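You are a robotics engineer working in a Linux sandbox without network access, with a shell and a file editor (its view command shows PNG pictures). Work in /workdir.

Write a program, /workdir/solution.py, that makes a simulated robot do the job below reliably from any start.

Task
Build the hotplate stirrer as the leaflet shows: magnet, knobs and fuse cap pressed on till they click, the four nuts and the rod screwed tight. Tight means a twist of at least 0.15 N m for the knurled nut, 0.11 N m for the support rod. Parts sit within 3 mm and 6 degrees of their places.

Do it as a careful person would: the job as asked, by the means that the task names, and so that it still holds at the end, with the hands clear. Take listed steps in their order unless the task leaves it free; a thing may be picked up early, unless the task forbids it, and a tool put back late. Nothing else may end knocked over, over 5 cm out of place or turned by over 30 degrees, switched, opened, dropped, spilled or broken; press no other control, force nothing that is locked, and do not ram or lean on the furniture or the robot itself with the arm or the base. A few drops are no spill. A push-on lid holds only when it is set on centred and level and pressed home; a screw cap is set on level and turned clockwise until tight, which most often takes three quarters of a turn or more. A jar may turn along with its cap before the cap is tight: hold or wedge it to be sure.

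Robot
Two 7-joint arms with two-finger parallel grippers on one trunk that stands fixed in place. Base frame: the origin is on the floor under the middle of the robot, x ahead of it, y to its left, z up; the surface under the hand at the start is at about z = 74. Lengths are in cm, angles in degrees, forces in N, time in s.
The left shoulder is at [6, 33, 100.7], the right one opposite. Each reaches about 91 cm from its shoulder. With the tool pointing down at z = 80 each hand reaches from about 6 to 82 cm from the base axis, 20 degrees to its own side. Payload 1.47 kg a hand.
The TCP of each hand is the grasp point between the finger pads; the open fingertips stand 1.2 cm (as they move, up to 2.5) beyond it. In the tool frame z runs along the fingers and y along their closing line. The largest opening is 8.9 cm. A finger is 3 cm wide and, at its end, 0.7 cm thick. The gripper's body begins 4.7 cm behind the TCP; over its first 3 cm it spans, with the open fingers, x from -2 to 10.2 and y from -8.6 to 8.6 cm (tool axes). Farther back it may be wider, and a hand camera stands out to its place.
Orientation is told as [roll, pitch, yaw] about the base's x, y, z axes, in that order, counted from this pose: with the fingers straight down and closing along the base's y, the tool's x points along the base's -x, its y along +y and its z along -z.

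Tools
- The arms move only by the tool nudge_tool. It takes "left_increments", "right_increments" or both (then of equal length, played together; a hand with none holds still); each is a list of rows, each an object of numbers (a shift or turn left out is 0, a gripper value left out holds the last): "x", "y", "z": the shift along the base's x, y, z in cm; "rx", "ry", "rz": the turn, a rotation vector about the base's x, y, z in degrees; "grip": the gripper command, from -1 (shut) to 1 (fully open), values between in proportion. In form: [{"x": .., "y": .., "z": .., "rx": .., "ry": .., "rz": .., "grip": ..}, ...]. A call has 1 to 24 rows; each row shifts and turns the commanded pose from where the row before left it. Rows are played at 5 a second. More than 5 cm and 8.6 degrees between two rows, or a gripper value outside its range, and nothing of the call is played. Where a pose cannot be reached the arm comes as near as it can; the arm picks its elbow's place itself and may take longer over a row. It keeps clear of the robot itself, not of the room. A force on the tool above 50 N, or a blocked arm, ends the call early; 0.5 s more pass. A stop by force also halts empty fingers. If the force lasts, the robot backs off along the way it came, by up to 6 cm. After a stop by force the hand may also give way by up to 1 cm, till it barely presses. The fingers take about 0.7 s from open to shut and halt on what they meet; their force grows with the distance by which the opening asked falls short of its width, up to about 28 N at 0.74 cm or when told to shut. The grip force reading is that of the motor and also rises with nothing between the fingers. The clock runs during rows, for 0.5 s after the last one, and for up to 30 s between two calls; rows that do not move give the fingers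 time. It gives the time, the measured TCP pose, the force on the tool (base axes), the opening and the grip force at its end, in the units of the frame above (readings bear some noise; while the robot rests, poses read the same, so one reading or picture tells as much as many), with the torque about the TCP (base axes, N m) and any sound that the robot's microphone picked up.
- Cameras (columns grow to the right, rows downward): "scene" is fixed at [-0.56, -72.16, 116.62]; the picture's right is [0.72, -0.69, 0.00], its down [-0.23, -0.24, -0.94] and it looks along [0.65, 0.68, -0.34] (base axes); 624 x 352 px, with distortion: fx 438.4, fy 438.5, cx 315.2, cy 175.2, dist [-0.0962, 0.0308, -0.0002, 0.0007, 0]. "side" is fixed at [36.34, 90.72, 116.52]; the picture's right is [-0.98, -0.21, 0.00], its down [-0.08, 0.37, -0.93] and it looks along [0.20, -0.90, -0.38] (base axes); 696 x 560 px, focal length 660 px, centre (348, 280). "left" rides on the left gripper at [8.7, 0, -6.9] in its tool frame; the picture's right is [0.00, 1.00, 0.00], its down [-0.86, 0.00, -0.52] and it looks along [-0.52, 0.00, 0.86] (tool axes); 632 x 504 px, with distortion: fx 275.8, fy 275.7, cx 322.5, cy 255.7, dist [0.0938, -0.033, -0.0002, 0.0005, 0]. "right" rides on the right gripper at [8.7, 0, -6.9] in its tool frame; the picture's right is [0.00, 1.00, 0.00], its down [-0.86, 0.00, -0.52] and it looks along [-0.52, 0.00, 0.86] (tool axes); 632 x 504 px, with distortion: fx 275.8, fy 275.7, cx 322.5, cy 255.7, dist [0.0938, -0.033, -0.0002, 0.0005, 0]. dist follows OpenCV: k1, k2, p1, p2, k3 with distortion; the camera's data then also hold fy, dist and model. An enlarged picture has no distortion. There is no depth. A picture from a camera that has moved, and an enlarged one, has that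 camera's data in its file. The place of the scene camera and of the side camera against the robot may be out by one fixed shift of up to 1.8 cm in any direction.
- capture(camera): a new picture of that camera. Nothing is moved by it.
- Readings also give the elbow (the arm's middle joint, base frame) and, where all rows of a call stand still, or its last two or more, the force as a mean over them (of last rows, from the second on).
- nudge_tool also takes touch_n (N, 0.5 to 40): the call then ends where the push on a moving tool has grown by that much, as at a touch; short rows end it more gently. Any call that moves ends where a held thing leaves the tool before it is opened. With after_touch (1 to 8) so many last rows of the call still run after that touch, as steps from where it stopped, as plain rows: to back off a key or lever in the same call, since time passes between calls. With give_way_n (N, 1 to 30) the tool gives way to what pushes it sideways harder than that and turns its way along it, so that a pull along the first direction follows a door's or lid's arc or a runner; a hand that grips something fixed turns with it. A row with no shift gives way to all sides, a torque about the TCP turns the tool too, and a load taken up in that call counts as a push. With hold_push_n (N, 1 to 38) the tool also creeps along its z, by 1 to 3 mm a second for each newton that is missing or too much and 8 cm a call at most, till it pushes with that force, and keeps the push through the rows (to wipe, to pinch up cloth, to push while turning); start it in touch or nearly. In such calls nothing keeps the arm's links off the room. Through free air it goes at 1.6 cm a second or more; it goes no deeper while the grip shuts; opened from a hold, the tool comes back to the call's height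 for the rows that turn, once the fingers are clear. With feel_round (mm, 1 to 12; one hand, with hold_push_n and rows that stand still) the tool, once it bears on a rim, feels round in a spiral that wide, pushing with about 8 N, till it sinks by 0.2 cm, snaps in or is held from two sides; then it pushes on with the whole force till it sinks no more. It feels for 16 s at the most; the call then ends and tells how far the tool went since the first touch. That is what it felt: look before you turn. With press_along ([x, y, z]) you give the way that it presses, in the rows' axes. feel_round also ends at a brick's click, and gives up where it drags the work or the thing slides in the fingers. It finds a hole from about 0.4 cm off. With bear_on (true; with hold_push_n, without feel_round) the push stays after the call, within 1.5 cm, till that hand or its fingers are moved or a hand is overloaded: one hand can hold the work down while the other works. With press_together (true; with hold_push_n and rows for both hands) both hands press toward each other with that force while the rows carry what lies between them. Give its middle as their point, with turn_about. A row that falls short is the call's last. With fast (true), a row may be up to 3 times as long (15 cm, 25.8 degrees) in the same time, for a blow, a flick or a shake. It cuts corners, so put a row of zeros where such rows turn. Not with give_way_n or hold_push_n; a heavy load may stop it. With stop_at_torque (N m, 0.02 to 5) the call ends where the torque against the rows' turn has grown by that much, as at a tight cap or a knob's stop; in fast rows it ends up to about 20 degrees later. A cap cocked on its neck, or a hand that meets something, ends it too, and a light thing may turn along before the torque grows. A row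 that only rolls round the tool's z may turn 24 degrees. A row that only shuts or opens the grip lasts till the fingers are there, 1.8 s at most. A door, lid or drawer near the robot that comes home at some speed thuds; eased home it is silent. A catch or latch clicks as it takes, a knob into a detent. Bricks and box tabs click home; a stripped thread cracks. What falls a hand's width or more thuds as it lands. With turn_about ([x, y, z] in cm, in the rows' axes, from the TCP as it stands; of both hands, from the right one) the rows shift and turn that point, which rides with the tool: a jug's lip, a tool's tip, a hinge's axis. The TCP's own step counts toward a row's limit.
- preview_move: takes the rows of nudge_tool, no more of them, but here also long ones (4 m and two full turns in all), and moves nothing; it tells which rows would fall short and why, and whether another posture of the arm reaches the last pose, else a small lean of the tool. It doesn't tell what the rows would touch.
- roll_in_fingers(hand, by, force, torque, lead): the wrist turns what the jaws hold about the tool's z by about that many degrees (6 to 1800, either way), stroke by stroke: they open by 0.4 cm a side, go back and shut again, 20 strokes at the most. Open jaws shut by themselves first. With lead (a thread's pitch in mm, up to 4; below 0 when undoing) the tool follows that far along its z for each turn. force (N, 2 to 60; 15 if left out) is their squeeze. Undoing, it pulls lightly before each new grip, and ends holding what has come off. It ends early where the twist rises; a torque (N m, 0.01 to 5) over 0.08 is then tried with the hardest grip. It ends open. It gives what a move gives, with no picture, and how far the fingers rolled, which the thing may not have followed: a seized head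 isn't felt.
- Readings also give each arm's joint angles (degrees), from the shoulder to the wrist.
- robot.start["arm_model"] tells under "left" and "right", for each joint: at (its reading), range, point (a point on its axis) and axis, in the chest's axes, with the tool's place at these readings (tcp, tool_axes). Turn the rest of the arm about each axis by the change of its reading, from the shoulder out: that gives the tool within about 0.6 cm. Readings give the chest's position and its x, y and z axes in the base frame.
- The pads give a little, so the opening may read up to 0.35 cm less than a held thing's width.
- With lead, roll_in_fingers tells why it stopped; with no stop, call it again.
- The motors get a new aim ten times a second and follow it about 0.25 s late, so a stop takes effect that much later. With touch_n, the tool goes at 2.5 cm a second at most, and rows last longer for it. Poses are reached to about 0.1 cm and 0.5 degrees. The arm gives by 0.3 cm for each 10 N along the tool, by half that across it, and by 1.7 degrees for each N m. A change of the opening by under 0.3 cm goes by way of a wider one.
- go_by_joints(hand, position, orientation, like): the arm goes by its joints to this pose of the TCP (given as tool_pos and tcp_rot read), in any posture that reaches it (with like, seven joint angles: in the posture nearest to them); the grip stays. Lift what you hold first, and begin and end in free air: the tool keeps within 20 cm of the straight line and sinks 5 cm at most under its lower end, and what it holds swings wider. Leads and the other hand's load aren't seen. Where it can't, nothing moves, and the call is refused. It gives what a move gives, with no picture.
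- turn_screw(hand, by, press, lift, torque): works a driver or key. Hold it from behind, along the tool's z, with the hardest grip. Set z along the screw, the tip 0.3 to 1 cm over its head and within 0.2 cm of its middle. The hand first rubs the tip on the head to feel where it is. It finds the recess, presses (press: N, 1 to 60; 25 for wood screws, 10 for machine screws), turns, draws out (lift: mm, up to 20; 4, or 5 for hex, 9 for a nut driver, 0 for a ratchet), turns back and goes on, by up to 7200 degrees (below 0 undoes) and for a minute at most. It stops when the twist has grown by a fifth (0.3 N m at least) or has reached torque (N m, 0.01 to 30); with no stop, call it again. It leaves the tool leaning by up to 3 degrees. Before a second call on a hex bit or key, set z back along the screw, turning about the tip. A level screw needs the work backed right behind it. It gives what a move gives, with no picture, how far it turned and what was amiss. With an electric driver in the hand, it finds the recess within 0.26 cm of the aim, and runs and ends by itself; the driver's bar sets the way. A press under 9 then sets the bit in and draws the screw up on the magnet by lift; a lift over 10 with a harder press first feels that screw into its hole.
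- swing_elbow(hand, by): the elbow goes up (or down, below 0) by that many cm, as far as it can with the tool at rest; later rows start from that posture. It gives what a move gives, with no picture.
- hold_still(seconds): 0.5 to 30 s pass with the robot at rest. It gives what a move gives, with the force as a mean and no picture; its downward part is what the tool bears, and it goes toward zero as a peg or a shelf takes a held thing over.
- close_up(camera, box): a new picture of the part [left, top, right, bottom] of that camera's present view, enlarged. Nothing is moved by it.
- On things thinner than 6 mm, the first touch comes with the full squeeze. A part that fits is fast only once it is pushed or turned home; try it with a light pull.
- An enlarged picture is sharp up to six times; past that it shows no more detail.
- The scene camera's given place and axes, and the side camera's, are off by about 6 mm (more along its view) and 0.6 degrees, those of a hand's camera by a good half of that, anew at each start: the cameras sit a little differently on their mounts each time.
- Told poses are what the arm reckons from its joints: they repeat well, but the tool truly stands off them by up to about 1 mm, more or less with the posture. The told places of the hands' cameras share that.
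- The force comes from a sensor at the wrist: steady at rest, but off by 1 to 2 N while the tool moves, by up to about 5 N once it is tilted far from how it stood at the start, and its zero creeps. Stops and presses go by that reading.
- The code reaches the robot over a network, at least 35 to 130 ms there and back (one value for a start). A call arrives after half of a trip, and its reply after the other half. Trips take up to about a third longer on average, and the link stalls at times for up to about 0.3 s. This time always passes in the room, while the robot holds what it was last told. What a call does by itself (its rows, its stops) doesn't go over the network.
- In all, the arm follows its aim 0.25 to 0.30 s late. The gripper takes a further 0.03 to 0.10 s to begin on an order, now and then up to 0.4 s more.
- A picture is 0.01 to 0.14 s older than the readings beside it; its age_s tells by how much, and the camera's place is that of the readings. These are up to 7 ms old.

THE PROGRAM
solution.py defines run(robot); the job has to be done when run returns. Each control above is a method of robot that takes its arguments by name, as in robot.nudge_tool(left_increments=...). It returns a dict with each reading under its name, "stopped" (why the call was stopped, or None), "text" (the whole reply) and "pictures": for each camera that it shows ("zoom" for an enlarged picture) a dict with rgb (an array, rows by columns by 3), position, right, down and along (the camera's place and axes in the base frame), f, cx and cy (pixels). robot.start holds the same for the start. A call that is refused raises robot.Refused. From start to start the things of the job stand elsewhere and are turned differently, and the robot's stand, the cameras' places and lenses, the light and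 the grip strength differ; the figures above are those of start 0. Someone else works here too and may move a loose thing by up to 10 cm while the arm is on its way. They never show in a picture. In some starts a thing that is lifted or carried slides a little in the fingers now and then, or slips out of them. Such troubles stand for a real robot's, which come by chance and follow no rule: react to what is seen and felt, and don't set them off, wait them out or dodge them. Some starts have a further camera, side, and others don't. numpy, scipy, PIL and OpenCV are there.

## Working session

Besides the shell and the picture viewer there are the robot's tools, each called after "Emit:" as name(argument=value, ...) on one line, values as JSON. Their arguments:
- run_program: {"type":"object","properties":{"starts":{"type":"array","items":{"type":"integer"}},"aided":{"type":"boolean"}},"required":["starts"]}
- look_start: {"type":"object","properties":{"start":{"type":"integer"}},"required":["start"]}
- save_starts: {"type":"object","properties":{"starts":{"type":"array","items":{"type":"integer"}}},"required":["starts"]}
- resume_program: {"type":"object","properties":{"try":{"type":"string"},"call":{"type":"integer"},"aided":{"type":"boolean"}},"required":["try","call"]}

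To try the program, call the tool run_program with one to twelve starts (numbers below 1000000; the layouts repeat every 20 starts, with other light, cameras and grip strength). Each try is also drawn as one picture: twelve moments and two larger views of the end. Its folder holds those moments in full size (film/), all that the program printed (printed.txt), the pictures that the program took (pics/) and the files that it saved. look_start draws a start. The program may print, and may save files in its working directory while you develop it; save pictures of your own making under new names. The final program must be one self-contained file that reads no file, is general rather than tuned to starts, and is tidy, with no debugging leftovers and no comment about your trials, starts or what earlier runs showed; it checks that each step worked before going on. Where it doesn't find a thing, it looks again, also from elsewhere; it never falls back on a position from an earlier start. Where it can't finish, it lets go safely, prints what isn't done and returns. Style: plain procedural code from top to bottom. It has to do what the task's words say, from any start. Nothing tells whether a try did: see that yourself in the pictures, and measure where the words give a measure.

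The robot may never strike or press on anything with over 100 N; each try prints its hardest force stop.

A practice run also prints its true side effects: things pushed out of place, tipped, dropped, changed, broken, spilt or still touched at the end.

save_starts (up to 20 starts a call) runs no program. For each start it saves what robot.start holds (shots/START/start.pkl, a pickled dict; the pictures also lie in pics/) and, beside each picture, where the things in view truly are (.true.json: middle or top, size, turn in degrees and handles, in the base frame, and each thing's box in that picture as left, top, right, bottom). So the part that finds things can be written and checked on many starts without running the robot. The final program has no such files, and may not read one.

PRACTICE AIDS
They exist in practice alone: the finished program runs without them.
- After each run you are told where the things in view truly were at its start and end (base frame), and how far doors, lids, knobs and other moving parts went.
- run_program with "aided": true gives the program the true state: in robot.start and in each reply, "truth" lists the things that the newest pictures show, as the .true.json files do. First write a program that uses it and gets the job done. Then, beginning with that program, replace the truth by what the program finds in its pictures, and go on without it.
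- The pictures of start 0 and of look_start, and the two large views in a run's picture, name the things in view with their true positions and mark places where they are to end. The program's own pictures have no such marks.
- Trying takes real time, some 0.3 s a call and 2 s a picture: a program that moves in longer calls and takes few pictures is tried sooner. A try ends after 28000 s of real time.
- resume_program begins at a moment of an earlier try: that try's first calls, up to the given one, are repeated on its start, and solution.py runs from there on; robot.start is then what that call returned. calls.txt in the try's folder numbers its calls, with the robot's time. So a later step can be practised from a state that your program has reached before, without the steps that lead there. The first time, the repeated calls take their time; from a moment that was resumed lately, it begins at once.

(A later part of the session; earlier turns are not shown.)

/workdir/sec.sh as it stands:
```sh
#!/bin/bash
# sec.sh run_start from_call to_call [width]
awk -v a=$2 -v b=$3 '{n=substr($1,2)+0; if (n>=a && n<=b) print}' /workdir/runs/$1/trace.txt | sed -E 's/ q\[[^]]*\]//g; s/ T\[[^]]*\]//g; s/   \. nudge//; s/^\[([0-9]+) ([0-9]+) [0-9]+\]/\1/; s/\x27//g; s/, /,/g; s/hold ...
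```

```bash
cd /workdir; grep -n "survey\|TROUBLE\|DONE\|forget" runs/029_start1008/trace.txt | cut -c1-330 | awk 'NR<4 || NR>8' | head -30; ./sec.sh 029_start1008 215 252 170
```

```text
13:[18 28 129] survey plates mat(65,30) parts mat(65,-26) tray(92,57) tray(92,-53) leaflet(90,11) housing(58,3) top(73,22) shield(56,39) heater(73,39) rod(59,18) fuse(61,26) board(67,-41) panel(86,-32) magnet(76,-17) motor(67,-17) red knob(83,-16) blue knob(49,-33) nut(52,-23) nut(71,-27) nut(55,-39) nut(47,-39) cap(47,27) space
28:[40 107 289] survey plates mat(65,30) parts mat(65,-26) tray(92,57) tray(92,-53) leaflet(90,11) housing(58,3) top(73,22) shield(56,39) heater(73,39) rod(59,18) fuse(61,26) board(67,-41) panel(86,-32) magnet(76,-17) motor(67,-17) red knob(83,-16) blue knob(49,-33) nut(52,-23) nut(71,-27) nut(55,-39) nut(47,-39) cap(47,27) spac
107:[105 219 527] DONE fuse
256:[229 445 1107] TROUBLE in build_in RuntimeError('the fingers met something at the cap')
272:[240 462 1141] TROUBLE in build_in RuntimeError('the fingers met something at the cap')
287:[250 478 1180] TROUBLE in build_in RuntimeError('the fingers met something at the cap')
304:[262 496 1219] TROUBLE in build_in RuntimeError('the fingers met something at the cap')
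319:[272 512 1259] TROUBLE in build_in RuntimeError('the fingers met something at the cap')
335:[283 531 1312] TROUBLE in build_in RuntimeError('the fingers met something at the cap')
353:[296 553 1372] TROUBLE in build_in RuntimeError('the fingers met something at the cap')
369:[307 575 1431] TROUBLE in build_in RuntimeError('the fingers met something at the cap')
385:[318 593 1471] TROUBLE in build_in RuntimeError('the fingers met something at the cap')
401:[329 610 1509] TROUBLE in build_in RuntimeError('the fingers met something at the cap')
434:[353 653 1624] DONE cap
469:[380 706 1738] DONE panel
526:[423 770 1879] DONE magnet
583:[466 839 2056] DONE red knob
613:[489 873 2136] DONE blue knob
619:[494 883 2157] forget shield
629:[511 921 2238] survey plates mat(65,30) parts mat(65,-26) tray(92,57) tray(92,-53) leaflet(90,11) housing(55,2) top(73,22) heater(73,39) rod(59,18) nut(52,-23) nut(71,-27) nut(55,-39) nut(47,-39) spacer(57,-24) spacer(78,-26) spacer(46,-18) spacer(75,8) shield(58,38) calibrated {'left': np.float32(0.9549836), 'right': np.flo
634:[516 931 2261] forget shield
643:[530 956 2312] survey plates mat(65,30) parts mat(65,-26) tray(92,57) tray(92,-53) leaflet(90,11) housing(55,2) top(73,22) heater(73,39) rod(59,18) nut(52,-23) nut(71,-27) nut(55,-39) nut(47,-39) spacer(57,-24) spacer(78,-26) spacer(46,-18) spacer(75,8) calibrated {'left': np.float32(0.9549836), 'right': np.float32(0.9521062
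654:[548 993 2372] survey plates mat(65,30) parts mat(65,-26) tray(92,57) tray(92,-53) leaflet(90,11) housing(55,2) top(73,22) heater(73,39) rod(59,18) nut(52,-23) nut(71,-27) nut(55,-39) nut(47,-39) spacer(57,-24) spacer(78,-26) spacer(46,-18) spacer(75,8) calibrated {'left': np.float32(0.9549836), 'right': np.float32(0.9521062
665:[564 1026 2423] survey plates mat(65,30) parts mat(65,-26) tray(92,57) tray(92,-53) leaflet(90,11) housing(55,2) top(73,22) heater(73,39) rod(59,18) nut(52,-23) nut(71,-27) nut(55,-39) nut(47,-39) spacer(57,-24) spacer(78,-26) spacer(46,-18) spacer(75,8) calibrated {'left': np.float32(0.9549836), 'right': np.float32(0.952106
666:[564 1026 2423] TROUBLE in build_in LookupError('no shield was found')
215    . go_by 0 {hand: left,position: [61.7,27.3,105.1],orientation: [0.0,0.0,-46.3]} l [61.71,27.28,105.1] [-0.2,0.1,-46.4] F[0.0,0.3,0.3] w2.00/28  
216  11  l [50.88,28.41,79.7] [-0.2,-34.9,-29.7] F[-0.5,0.4,0.6] w2.00/28  
217  1  l [51.03,28.37,79.66] [0.6,-35.3,-30.1] F[-0.4,0.7,0.8] w2.00/29  
218  1  l [50.91,28.39,79.66] [-0.2,-35.0,-30.2] F[-0.5,0.2,0.9] w2.00/28  
219  14 {touch_n: 3} l [50.95,28.38,78.53] [-0.1,-35.0,-30.2] F[-0.1,0.2,2.4] w2.00/28 STOP 10 (left hand): the force on the tool changed by as much as was asked; the  
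219 let_go
220  1  l [50.93,28.38,78.54] [-0.2,-35.0,-30.2] F[-0.43,0.03,1.49] w2.66/0  
221  4  l [48.89,29.57,81.75] [-0.2,-35.0,-30.2] F[-0.4,-0.1,1.0] w2.66/0  
221 build_in (cap,11.31,-5,7.5,9.0,16)
222  6  l [52.57,27.46,87.99] [0.1,0.1,-36.6] F[-0.1,0.4,0.2] w2.66/0  
224  10  l [52.45,27.41,87.91] [0.1,0.2,-96.8] F[0.2,0.1,0.4] w2.66/0  
225 inspect #20 cap [52.44 27.43 75.64] yaw -0.0 tilt 0.0 support 0.94 moved [-0.05 -0.05 -1.29] 
225 plan left cost 1.0 lean 0 drop 0.00 take [52.43 27.42 77.64] w268 put [66.79 -1.6  84.54] w262 cpu 0.1
225 pick cap
226  4  l [52.43,27.46,81.11] [-0.2,-0.2,-99.0] F[0.4,0.4,0.4] w3.29/0  
227  10 {touch_n: 4} l [52.44,27.46,78.11] [-0.2,-0.2,-99.0] F[-0.1,0.0,1.1] w3.29/0 STOP 10 (left hand): the force on the tool changed by as much as was asked; the  
228  1  l [52.46,27.45,78.14] [-0.1,-0.2,-99.0] F[0.6,0.12,1.27] w2.41/0  
229  3 {touch_n: 4} l [52.43,27.44,78.14] [0.1,-0.1,-99.0] F[0.2,0.1,0.8] w2.41/0 STOP 3 (left hand): the force on the tool changed by as much as was asked; the c 
229 TROUBLE in build_in RuntimeError(the fingers met something at the cap)
229 recover
229 let_go
230  1  l [52.44,27.45,78.16] [0.1,-0.1,-99.0] F[0.05,0.36,0.94] w3.07/0  
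231  4  l [52.46,27.44,82.12] [0.1,-0.1,-99.0] F[-0.1,0.1,0.1] w3.07/0  
231 build_in (cap,11.31,-5,7.5,9.0,16)
232  3  l [52.43,27.44,86.59] [-0.3,0.1,-86.6] F[0.3,0.8,0.4] w3.07/0  
234  10  l [52.44,27.47,86.59] [0.0,0.2,-147.0] F[0.3,0.7,0.3] w3.07/0  
235 inspect #21 cap [52.45 27.39 75.54] yaw -0.0 tilt 0.0 support 0.94 moved [ 0.01 -0.03 -0.06] 
235 plan left cost 1.6 lean 0 drop 0.00 take [52.45 27.4  77.64] w214 put [66.79 -1.6  84.54] w217 cpu 0.1
235 pick cap
236  3  l [52.45,27.36,81.12] [0.3,-0.1,-153.0] F[0.2,0.2,0.5] w3.29/0  
237  1  l [52.46,27.43,81.14] [-0.1,0.1,-153.5] F[0.0,0.6,0.5] w3.29/0  
238  11 {touch_n: 4} l [52.44,27.42,78.09] [-0.2,0.1,-153.6] F[0.1,0.1,0.9] w3.29/0 STOP 11 (left hand): the force on the tool changed by as much as was asked; the  
239  1  l [52.43,27.43,78.13] [-0.2,0.2,-153.5] F[0.08,0.61,1.39] w2.41/0  
240  3 {touch_n: 4} l [52.45,27.45,78.14] [0.2,-0.1,-153.5] F[0.2,0.6,0.8] w2.41/0 STOP 3 (left hand): the force on the tool changed by as much as was asked; the c 
240 TROUBLE in build_in RuntimeError(the fingers met something at the cap)
240 recover
240 let_go
241  1  l [52.44,27.45,78.15] [0.2,-0.1,-153.5] F[0.3,0.17,0.79] w3.07/0  
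242  5  l [52.45,27.4,82.16] [0.2,-0.1,-153.5] F[0.7,0.9,0.6] w3.07/0  
242 build_in (cap,11.31,-5,7.5,9.0,16)
243  3  l [52.45,27.44,86.63] [0.1,-0.2,-166.8] F[-0.1,0.6,-0.1] w3.07/0  
245  9  l [52.46,27.44,86.6] [-0.2,-0.1,-106.9] F[0.1,0.5,0.4] w3.07/0  
246 inspect #22 cap [52.43 27.39 75.6 ] yaw -0.2 tilt 0.0 support 0.92 moved [-0.02 -0.01 -0.  ] 
246 plan left cost 2.3 lean 0 drop 0.00 take [52.43 27.39 77.64] w294 put [66.79 -1.6  84.54] w292 cpu 0.1
246 pick cap
247  6  l [52.39,27.38,81.14] [0.0,0.2,-72.9] F[0.4,0.8,0.4] w3.29/0  
248  11 {touch_n: 4} l [52.37,27.38,78.09] [0.0,0.3,-73.0] F[0.6,0.9,1.0] w3.33/0 STOP 11 (left hand): the force on the tool changed by as much as was asked; the  
249  1  l [52.38,27.38,78.14] [0.1,0.3,-73.0] F[0.82,0.43,1.33] w2.41/0  
250  3 {touch_n: 4} l [52.41,27.41,78.15] [0.1,-0.1,-73.0] F[0.4,0.3,0.6] w2.41/0 STOP 3 (left hand): the force on the tool changed by as much as was asked; the c 
250 TROUBLE in build_in RuntimeError(the fingers met something at the cap)
250 recover
250 let_go
251  1  l [52.41,27.4,78.11] [0.2,-0.1,-73.0] F[0.07,0.33,1.56] w3.11/0  
252  4  l [52.38,27.41,82.13] [0.2,-0.2,-73.0] F[0.4,0.5,0.1] w3.11/0  
252 build_in (cap,11.31,-5,7.5,9.0,16)
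```

View /workdir/runs/029_start1008/film.png

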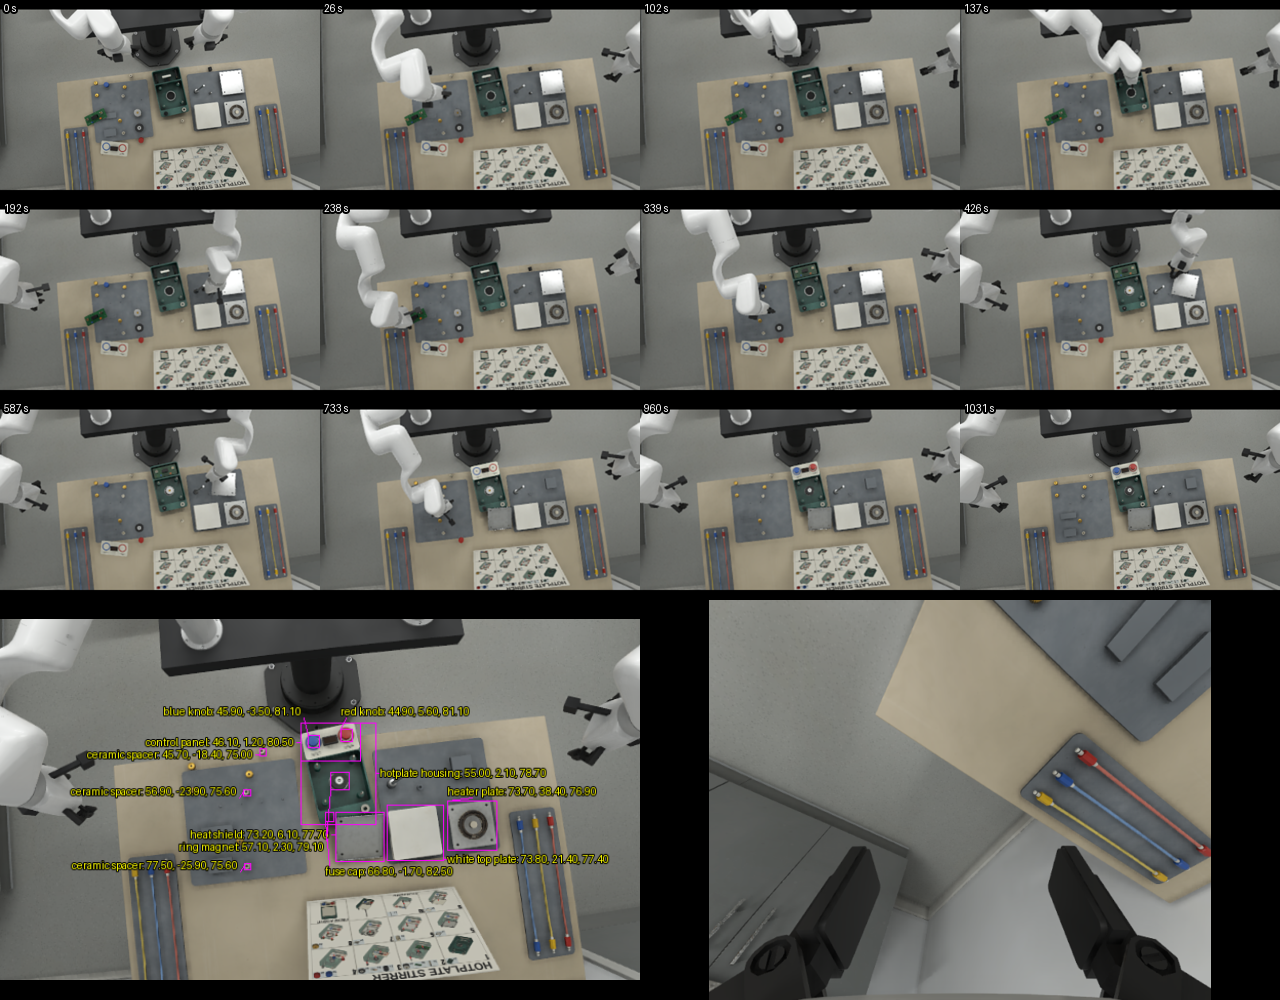

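```bash
cd /workdir; ./sec.sh 029_start1008 200 216 190; ./sec.sh 029_start1008 331 353 150;  ls runs/029_start1008/fits | grep jpg | sed -n 17,36p | tr '\n' ' '; python3 - <<'E'
import cv2,numpy as np,glob
fs=sorted(glob.glob('/workdir/runs/029_start1008/fits/*.jpg'))
sel=[f for f in fs if 18<=int(f.split('/')[-1][:3])<=20]+[f for f in fs if 30<=int(f.split('/')[-1][:3])<=31]
ims=[cv2.imread(f) for f in sel]; print(sel,[i.shape for i in ims])
ims=[cv2.resize(i,(int(i.shape[1]*300/i.shape[0]),300)) for i in ims]
W=1520; rows=[];cur=[]
for i in ims:
    if sum(c.shape[1] for c in cur)+i.shape[1]>W: rows.append(cur);cur=[]
    cur.append(i)
rows.append(cur)
cv2.imwrite('/workdir/tmp/a.png',np.vstack([np.hstack(r+[np.zeros((300,W-sum(c.shape[1] for c in r),3),np.uint8)]) for r in rows]))
E
```

```text
201  10  l [47.18,27.48,86.31] [-0.2,0.1,82.2] F[0.4,0.6,0.4] w8.88/0  
202 inspect #19 cap [46.9  27.54 75.07] yaw 150.9 tilt 87.1 support 0.89 moved [-0.26  0.06 -0.23] 
202 plan None cpu 0.0
202 set_aside cap
202 plan left cost 6.5 lean 35 drop 0.45 take [45.4  27.36 76.93] w245 put [50.96 28.39 77.65] w318 cpu 1.2
202 pick cap
203  17  l [42.7,26.92,79.1] [0.4,52.2,-173.2] F[-0.2,0.5,1.1] w3.29/0  
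204  1  l [42.63,27.08,79.11] [0.4,52.2,-172.8] F[0.2,0.0,1.1] w3.29/0  
205  1  l [42.76,27.06,79.03] [-0.5,52.4,-173.4] F[-0.2,0.2,1.4] w3.29/0  
206  1  l [42.65,27.05,79.14] [0.2,51.8,-172.9] F[-0.3,0.0,1.5] w3.29/0  
207  11 {touch_n: 4} l [45.31,27.37,76.93] [0.4,52.2,-173.3] F[-0.5,0.8,1.4] w3.29/0  
208  1  l [45.48,27.31,76.97] [-0.5,52.0,-173.5] F[0.0,0.7,1.5] w3.29/0  
209  1  l [45.34,27.38,76.85] [0.5,52.3,-172.7] F[-0.2,0.8,1.1] w3.29/0  
210  1  l [45.47,27.34,76.96] [-0.5,51.9,-173.5] F[-0.2,0.5,1.2] w3.29/0  
211  1  l [45.46,27.34,76.96] [-0.5,51.9,-173.5] F[-0.01,0.34,1.37] w1.96/28  
211 lift
212  5 {touch_n: 9} l [45.38,27.42,78.94] [-0.5,51.9,-173.4] F[0.0,0.2,0.8] w1.96/28  
212 set_down
213  22  l [50.32,28.56,79.45] [19.2,-31.8,-56.8] F[-0.2,0.1,0.9] w1.96/28  
213 ease left
214  9  l [50.26,28.73,82.32] [19.2,-31.8,-57.3] F[-0.5,0.7,0.8] w1.96/27  
215    . go_by 0 {hand: left,position: [61.7,27.3,105.1],orientation: [0.0,0.0,-46.3]} l [61.71,27.28,105.1] [-0.2,0.1,-46.4] F[0.0,0.3,0.3] w2.00/28  
216  11  l [50.88,28.41,79.7] [-0.2,-34.9,-29.7] F[-0.5,0.4,0.6] w2.00/28  
331  4  l [52.32,26.47,82.17] [0.1,0.1,77.7] F[0.7,0.1,0.2] w3.00/0  
331 build_in (cap,11.31,-5,7.5,9.0,16)
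332  3  l [52.31,26.47,86.54] [-0.1,0.2,92.0] F[1.0,0.8,0.3] w3.00/0  
334  10  l [52.32,26.46,86.67] [-0.1,-0.2,32.0] F[0.7,0.8,0.1] w3.00/0  
335 inspect #30 cap [52.31 26.47 75.63] yaw 0.0 tilt 0.0 support 0.95 moved [ 0.02 -0.02  0.03] 
335 plan left cost 8.4 lean 0 drop 0.00 take [52.31 26.48 77.64] w7 put [66.79 -1.6  84.54] w37 cpu 0.1
335 pick cap
336  6  l [52.28,26.48,81.13] [0.2,-0.2,-0.9] F[0.5,0.8,0.3] w3.33/0  
337  10 {touch_n: 4} l [52.33,26.46,77.61] [0.3,0.4,-0.8] F[0.5,0.7,0.3] w3.33/0  
338  1  l [52.27,26.47,77.68] [-0.3,-0.1,-0.3] F[0.7,0.2,0.2] w3.33/0  
339  1  l [52.35,26.51,77.56] [0.2,-0.1,-0.9] F[0.8,0.2,0.5] w3.33/0  
340  1  l [52.21,26.46,77.68] [0.2,-0.1,-0.8] F[0.6,0.7,0.5] w3.33/0  
341  1  l [52.21,26.46,77.73] [-0.1,-0.1,-0.8] F[0.39,0.21,1.41] w2.15/28  
341 lift
342  5 {touch_n: 9} l [52.27,26.47,79.63] [-0.4,0.0,-0.8] F[0.4,0.8,-0.9] w2.11/28  
342 put_in (cap,11.31,-5,7.5,9.0,16)
343  20  l [63.44,0.3,102.36] [0.4,0.0,7.6] F[0.5,0.6,-1.0] w2.07/28  
344  7  l [66.73,-1.55,87.13] [-0.2,0.3,7.6] F[0.5,0.5,-0.8] w2.07/28  
345 check_hold #31 cap [66.68 -1.6  85.09] yaw 7.6 tilt 0.4 support 0.83 moved [-0.04 -0.04  0.  ] 
346 track_housing #32 housing [54.96  2.04 78.65] yaw 6.2 tilt 0.0 support 0.63 moved [-0.06 -0.14  0.  ] 
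346    other [54.95  2.03 78.65] yaw 6.3 tilt 0.0 support 0.64
347  1  l [66.81,-1.67,87.25] [0.1,-0.3,7.6] F[0.4,0.8,-0.5] w2.07/28  
348  2 {touch_n: 4} l [66.81,-1.67,86.56] [0.0,-0.2,7.6] F[0.2,0.4,-0.5] w2.07/28  
349  19 {touch_n: 2.5} l [66.87,-1.7,85.16] [0.0,-0.1,7.6] F[0.6,0.5,1.2] w2.07/28 STOP 15 (left hand): the force on the tool changed by as much as wa
350  5 {HP: 16,feel_round: 3} l [66.75,-1.63,84.53] [0.4,0.1,7.7] F[-0.56,1.61,7.54] w2.07/28 STOP 5 (left hand): it sank and bears again,or is held f
350 let_go
351  1  l [66.79,-1.52,84.5] [0.5,0.1,7.7] F[0.99,1.14,0.35] w2.85/0  
352  5  l [66.72,-1.71,88.46] [0.4,0.1,7.6] F[0.6,0.6,0.1] w2.81/0  
353 seen_home #33 cap [66.71 -1.68 82.45] yaw 7.7 tilt 0.4 support 0.96 moved [-0.03  0.02 -0.05] 
353 DONE cap
353 build_in (panel,-8.9,0,5.8,7.4,5)
017_track_housing_housing.jpg 018_seen_home_motor.jpg 019_inspect_cap.jpg 020_inspect_cap.jpg 021_inspect_cap.jpg 022_inspect_cap.jpg 023_inspect_cap.jpg 024_inspect_cap.jpg 025_inspect_cap.jpg 026_inspect_cap.jpg 027_inspect_cap.jpg 028_inspect_cap.jpg 029_inspect_cap.jpg 030_inspect_cap.jpg 031_check_hold_cap.jpg 032_track_housing_housing.jpg 033_seen_home_cap.jpg 034_inspect_panel.jpg 035_check_hold_panel.jpg 036_track_housing_housing.jpg ['/workdir/runs/029_start1008/fits/018_seen_home_motor.jpg', '/workdir/runs/029_start1008/fits/019_inspect_cap.jpg', '/workdir/runs/029_start1008/fits/020_inspect_cap.jpg', '/workdir/runs/029_start1008/fits/030_inspect_cap.jpg', '/workdir/runs/029_start1008/fits/031_check_hold_cap.jpg'] [(378, 474, 3), (378, 948, 3), (378, 948, 3), (378, 948, 3), (378, 474, 3)]
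```

View /workdir/tmp/a.png

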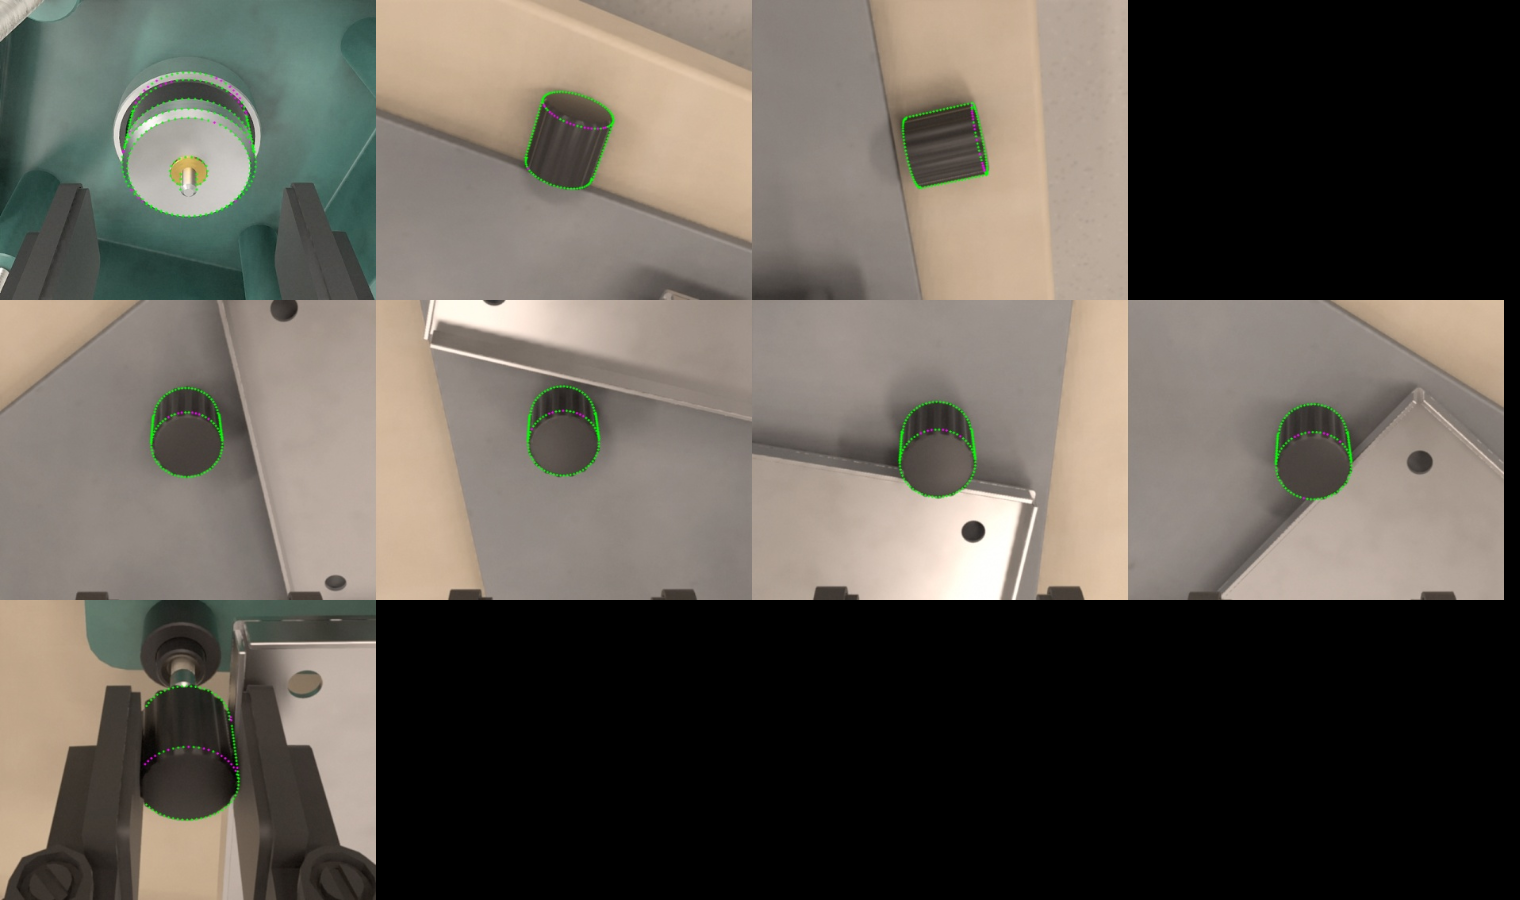

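```bash
cd /workdir; for r in runs/029_start*; do grep -B1 "\] ease " $r/trace.txt | grep nudge | awk -v r=${r#runs/029_start} '{print r, $0}' | sed 's/F\[.*q\[/q[/' | cut -c1-150; done | head -60; grep -l preview -r runs/*/calls.txt 2>/dev/null | head -3
```

```text
1000 [1 4 4]    . nudge 14  r [56.73, -56.76, 103.95] [0.0, 0.3, -54.9] q[102, -40, -100, 81, -39, 90, -126]  
1002 [1 4 5]    . nudge 15  r [56.71, -56.74, 103.94] [-0.1, 0.0, -55.0] q[104, -33, -109, 83, -31, 86, -131]  
1003 [821 1505 4119]    . nudge 8  l [43.46, 4.61, 87.67] [-7.8, 0.1, -178.7] q[-72, -31, 105, 118, 27, 61, 20]  
1003 [945 1734 4736]    . nudge 13  r [42.41, 16.73, 97.18] [0.1, -60.1, 9.9] q[-49, -41, 102, 120, -37, 16, -87]  
1004 [1 4 5]    . nudge 14  r [56.74, -56.72, 103.94] [0.0, -0.1, -55.0] q[107, -29, -115, 83, -26, 84, -134]  
1004 [296 507 1321]    . nudge 19  r [49.83, 0.93, 87.93] [0.1, 14.9, -123.7] q[163, -24, -124, 119, -25, 35, -3]  
1004 [648 1127 3049]    . nudge 13  r [40.21, 1.39, 87.2] [0.1, -0.3, 176.1] q[-74, -22, 116, 120, 25, 53, 31]  
1007 [619 1067 2724]    . nudge 12  r [48.13, -35.54, 85.85] [-0.2, -0.2, 126.9] q[84, 9, -88, 136, 14, 45, 39]  
1008 [1 4 5]    . nudge 15  r [56.69, -56.75, 104.01] [-0.2, 0.1, -55.1] q[105, -32, -110, 82, -30, 86, -131]  
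1008 [213 415 1028]    . nudge 22  l [50.32, 28.56, 79.45] [19.2, -31.8, -56.8] q[-103, 118, 80, 152, -127, 76, 176]  
1008 [363 683 1685]    . nudge 22  r [45.5, 1.13, 88.46] [-0.5, 34.9, -174.2] q[126, 31, -78, 138, 23, 11, 29]  
1009 [1 4 4]    . nudge 15  r [56.62, -56.79, 104.04] [0.1, 0.0, -55.1] q[104, -32, -110, 83, -30, 86, -131]  
1009 [162 311 776]    . nudge 5  l [46.09, 26.66, 79.57] [-0.3, 14.9, 90.1] q[115, -16, -113, 144, 0, 29, -89]  
1010 [1 4 6]    . nudge 14  r [56.67, -56.73, 103.93] [-0.2, 0.0, -55.1] q[103, -36, -105, 82, -35, 88, -128]  
1013 [1 4 5]    . nudge 14  r [56.73, -56.7, 103.93] [-0.2, 0.2, -54.9] q[102, -43, -97, 81, -42, 92, -124]  
1013 [829 1489 4257]    . nudge 12  l [78.45, 28.65, 101.01] [-10.7, -33.6, 15.0] q[143, -39, -125, 85, -49, 40, -138]  
1017 [1 4 5]    . nudge 14  r [56.78, -56.64, 103.96] [0.1, -0.1, -54.9] q[103, -34, -107, 83, -33, 87, -130]  
1019 [1 4 4]    . nudge 14  r [56.78, -56.77, 103.98] [-0.2, 0.0, -54.9] q[104, -34, -108, 82, -32, 87, -130]  
1019 [132 281 687]    . nudge 16  l [41.4, 19.73, 86.31] [-0.1, -0.3, 119.7] q[123, 33, -104, 142, 40, 55, -70]  
runs/006_start0/calls.txt
runs/006_start20/calls.txt
runs/007_start0/calls.txt
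```

```bash
cd /workdir; ./sec.sh 029_start1004 812 893 200 | grep -v "^[0-9]*  1  " | sed 's/w0.00\/[0-9]*//g; s/{HP: 16,PT,ta: [^}]*}/PT/' | head -70
```

```text
812  3  l [54.71,25.38,83.03] [7.9,0.2,-179.2] F[-0.1,-0.8,-1.5]   
814  22  r [55.11,7.74,104.11] [-7.8,-0.1,-179.4] F[0.0,0.1,0.3]   
815  10  r [54.99,7.73,82.72] [-7.9,-0.1,-178.9] F[-0.2,0.2,0.2]   
819  10 {touch_n: 4} l [54.82,25.49,79.9] [8.0,-0.3,-179.2] F[-0.2,-0.6,-1.2]  r [55.02,7.84,79.87] [-8.0,0.1,-179.2] F[-0.3,0.0,0.3]   
820  5  l [54.81,24.99,79.92] [7.7,-0.3,-178.9] F[-1.2,6.9,-0.4]  r [55.24,8.31,79.88] [-7.7,0.1,-179.4] F[-0.7,-7.3,2.2]   
821  4 PT l [54.94,24.96,79.94] [7.4,-0.3,-178.4] F[-0.64,12.93,-0.46]  r [55.52,8.31,79.85] [-7.2,0.1,-179.7] F[-1.34,-13.52,3.91]   
822  14 PT l [54.83,18.96,88.5] [7.4,-0.5,-178.6] F[-0.3,10.9,-2.7]  r [55.38,2.3,88.29] [-7.2,0.0,-179.7] F[0.2,-11.9,-1.4]   
823  14 PT l [51.02,2.71,88.43] [7.6,-0.2,-179.4] F[0.1,15.6,-3.0]  r [51.03,-13.96,88.71] [-7.0,0.3,179.2] F[-0.4,-16.2,-1.0]   
824  6 PT l [45.04,4.6,88.18] [6.3,-0.5,-178.0] F[-0.5,15.9,-2.6]  r [45.47,-12.06,88.07] [-8.0,0.0,-179.3] F[0.1,-16.9,-1.3]   
826 lower_plate #86 top [45.24 -3.77 85.58] yaw 1.0 tilt 1.3 support 0.80 moved [ 0.29 -0.08 -0.02] 
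827  6 PT l [45.0,4.69,86.48] [6.0,0.5,-179.1] F[-0.2,16.0,-2.7]  r [45.12,-11.93,86.4] [-8.1,1.2,179.5] F[-0.1,-16.6,-1.2]   
828  14 PT l [45.19,4.55,85.64] [6.5,0.8,-179.0] F[-1.3,14.5,-2.5]  r [45.24,-12.1,85.54] [-8.0,1.0,179.5] F[-2.6,-16.1,-0.4]   
829  14 PT l [45.14,2.03,86.19] [7.3,1.2,-179.2] F[-4.5,1.2,7.0]  r [45.32,-11.31,85.89] [-8.0,1.2,179.8] F[-13.8,-31.2,15.1]   
830  3  l [45.33,2.46,86.19] [7.6,1.5,-179.1] F[-1.5,-4.1,5.6]  r [45.53,-11.15,85.84] [-8.3,1.5,-179.9] F[-7.7,-17.0,8.5]   
831  3  l [45.36,3.18,86.13] [7.6,1.5,-179.1] F[-0.9,-3.7,4.5]  r [45.6,-11.21,85.74] [-8.6,1.9,-179.7] F[-2.9,-6.6,3.7]   
832  3  l [45.34,3.96,86.03] [7.5,1.4,-179.0] F[-0.9,-2.3,3.5]  r [45.55,-11.57,85.58] [-8.7,1.9,-179.5] F[-0.4,0.1,0.0]   
833  3  l [45.36,4.6,85.97] [7.4,1.4,-179.0] F[-0.8,-1.9,1.4]  r [45.56,-12.11,85.56] [-8.7,1.9,-179.5] F[-0.2,-0.1,0.4]   
834  3  l [45.39,5.32,85.86] [7.3,1.4,-179.0] F[-0.2,-0.8,-1.0]  r [45.56,-12.71,85.6] [-8.7,1.9,-179.6] F[-0.5,0.2,0.1]   
835  4  l [45.38,5.23,91.92] [7.3,1.5,-179.0] F[-0.2,-0.6,-1.6]  r [45.58,-12.76,91.51] [-8.7,2.0,-179.6] F[-0.5,-0.1,-0.2]   
836  17  r [56.71,-56.7,103.98] [0.0,-0.1,130.5] F[0.0,0.1,-0.2]   
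836 TROUBLE in build_in RuntimeError(the top plate has left the hands)
836 recover
836 let_go
838  5  l [45.27,5.75,95.85] [7.3,1.5,-179.0] F[-0.2,-0.8,-1.2] w0.80/0  
838 build_in (top,2.11,0,7.45,9.33,4)
839  6  l [45.23,-4.7,101.53] [0.2,-0.1,145.9] F[0.0,-0.7,-1.1] w0.80/0  
841  9  l [45.36,-4.7,101.53] [-0.1,0.2,86.5] F[0.2,-0.7,-0.8] w0.80/0  
842 inspect #87 top [45.34 -2.85 82.88] yaw 0.7 tilt 4.6 support 0.91 moved [ 0.07  1.85 -0.61] 
842 carry_top top
842 plate_way left [0.   7.5  3.82] z[ 0.  0. -1.] x[ 1. -0.  0.] right [-0.   -7.84  3.7 ] z[ 0.    0.14 -0.99] x[ 1. -0. -0.] cpu 0.7
843  14  l [45.22,6.1,87.83] [4.3,-0.6,-179.5] F[0.1,-0.6,-1.2]   
847  18  r [45.52,-11.13,89.03] [-3.3,-0.6,-179.5] F[-0.2,-0.3,0.3]   
851  10 {touch_n: 4} l [45.28,5.96,84.81] [4.8,-0.5,-179.5] F[0.4,-0.8,-1.3]  r [45.57,-11.49,86.08] [-3.9,-0.2,-179.6] F[-0.4,0.1,0.1]   
852  5  l [45.25,5.39,84.92] [4.5,-0.7,-179.3] F[-0.5,6.7,-0.8]  r [45.58,-10.95,86.1] [-3.7,-0.3,-179.8] F[-2.7,-8.8,4.6]   
853  4 PT l [45.25,5.38,84.92] [4.1,-0.9,-179.1] F[-2.19,13.16,1.78]  r [45.58,-10.94,86.11] [-3.3,-0.5,180.0] F[-3.53,-15.91,6.5]   
854  11 PT l [45.17,4.32,87.87] [-0.9,-0.2,-180.0] F[-0.3,14.5,-2.3]  r [45.16,-12.02,87.7] [-7.7,-0.3,178.8] F[-0.3,-15.2,-1.5]   
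856 lower_plate #88 top [45.06 -3.77 85.02] yaw -0.8 tilt 1.5 support 0.71 moved [-0.06 -0.07 -0.13] 
857  5 PT l [45.1,4.37,86.83] [-0.2,0.8,-179.6] F[-1.6,17.3,1.2]  r [45.22,-11.98,86.79] [-7.2,1.1,179.2] F[1.0,-15.8,-1.4]   
858  14 PT l [45.1,4.54,85.82] [-0.2,0.6,-179.6] F[-6.3,21.5,3.4]  r [45.29,-11.82,85.8] [-6.9,1.2,179.6] F[0.1,-10.0,-3.2]   
859  14 PT l [45.55,3.22,85.73] [0.2,1.0,-179.5] F[-4.1,15.5,3.5]  r [45.72,-10.92,86.2] [-7.4,1.6,179.9] F[-1.3,-4.2,6.5]   
860  3  l [45.54,3.24,85.74] [0.7,1.4,-179.7] F[-0.2,4.9,-0.4]  r [45.67,-11.23,86.18] [-7.7,1.8,180.0] F[-0.9,2.2,5.6]   
861  3  l [45.6,3.48,85.83] [1.0,1.6,-179.9] F[-0.1,-0.8,-1.0]  r [45.7,-11.99,86.09] [-7.6,1.6,179.9] F[-0.6,1.5,3.9]   
862  3  l [45.52,4.1,85.79] [1.0,1.5,-179.8] F[0.0,-0.8,-1.0]  r [45.66,-12.69,85.91] [-7.5,1.6,179.8] F[-0.3,-0.1,-0.1]   
863  3  l [45.53,4.72,85.83] [1.1,1.6,-179.8] F[0.0,-0.7,-1.0]  r [45.68,-13.25,85.96] [-7.5,1.7,179.8] F[-0.6,0.0,0.3]   
864  4  l [45.55,5.2,91.8] [1.1,1.5,-179.8] F[0.2,-0.7,-1.0]  r [45.67,-12.8,91.98] [-7.5,1.7,179.9] F[-0.6,-0.1,-0.1]   
865  17  r [56.7,-56.65,103.92] [0.2,-0.2,129.4] F[-0.6,0.1,-0.1]   
865 TROUBLE in build_in RuntimeError(the top plate has left the hands)
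865 recover
865 let_go
867  4  l [45.45,5.32,95.83] [1.1,1.6,-179.8] F[0.0,-0.5,-0.8] w0.80/0  
867 build_in (top,2.11,0,7.45,9.33,4)
868  5  l [45.58,-3.84,101.1] [-0.1,0.0,-173.0] F[0.1,-0.4,-0.9] w0.80/0  
870  9  l [45.64,-3.82,101.24] [-0.1,0.0,127.1] F[0.0,-0.6,-0.8] w0.80/0  
871 inspect #89 top [45.47 -4.74 82.63] yaw -0.4 tilt 0.0 support 0.99 moved [-0.13 -0.92 -0.58] 
871 carry_top top
871 plate_way left [0.   7.84 3.7 ] z[ 0.   -0.14 -0.99] x[ 1. -0.  0.] right [-0.   -7.84  3.7 ] z[ 0.    0.14 -0.99] x[ 1. -0. -0.] cpu 0.7
872  9  l [45.49,4.11,88.2] [8.3,0.0,179.8] F[-0.1,-0.6,-1.1]   
873  17  r [45.35,-13.57,88.08] [-8.2,0.1,179.5] F[-0.4,0.0,-0.2]   
877  10 {touch_n: 4} l [45.56,4.07,85.23] [8.2,0.0,179.7] F[-0.2,-0.8,-0.9]  r [45.36,-13.66,85.17] [-8.2,0.0,179.5] F[-0.7,0.0,0.3]   
878  5  l [45.59,3.51,85.2] [8.0,-0.1,179.9] F[-1.5,6.8,1.3]  r [45.38,-12.98,85.19] [-8.0,0.0,179.3] F[-1.1,-6.6,1.2]   
879  4 PT l [45.59,3.5,85.21] [7.6,-0.3,-180.0] F[-3.54,14.03,3.8]  r [45.38,-12.97,85.19] [-7.7,-0.2,179.1] F[-3.32,-14.61,3.18]   
880  10 PT l [45.28,4.44,87.86] [7.4,-0.4,-179.8] F[0.0,14.1,-2.5]  r [45.04,-12.02,87.88] [-7.5,-0.3,178.9] F[-0.3,-15.3,-1.2]   
882 lower_plate #90 top [45.19 -3.83 85.24] yaw -1.0 tilt 0.5 support 0.80 moved [ 0.05 -0.04 -0.05] 
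883  4 PT l [45.03,4.65,86.49] [6.8,-0.1,-178.9] F[-0.7,17.4,-2.6]  r [45.12,-11.8,86.98] [-7.9,0.4,179.8] F[-2.3,-16.3,6.9]   
884  14 PT l [45.05,4.2,85.66] [5.0,-0.2,-179.5] F[0.7,-0.6,-1.2]  r [45.19,-12.2,86.37] [-9.7,0.8,179.6] F[-0.3,0.3,-0.5]  STOP 14 (right hand): the force o
885  3  l [45.0,4.79,85.67] [5.1,-0.2,-179.5] F[0.0,-0.8,-0.8]  r [45.26,-12.89,86.42] [-9.9,0.9,179.2] F[-0.4,0.1,0.4]   
886  4  l [44.98,4.76,91.61] [5.1,-0.2,-179.5] F[0.2,-0.6,-1.4]  r [45.19,-12.9,92.43] [-9.9,1.0,179.3] F[-0.3,0.2,-0.1]   
887  17  r [56.72,-56.76,103.93] [0.0,-0.3,129.4] F[-0.4,0.0,0.1]   
888  9  l [45.05,-3.74,100.62] [0.1,0.1,127.0] F[0.2,-0.3,-1.1]   
890  5  l [39.59,1.45,98.91] [-4.7,24.3,125.9] F[-0.4,-1.6,-0.8]   
```

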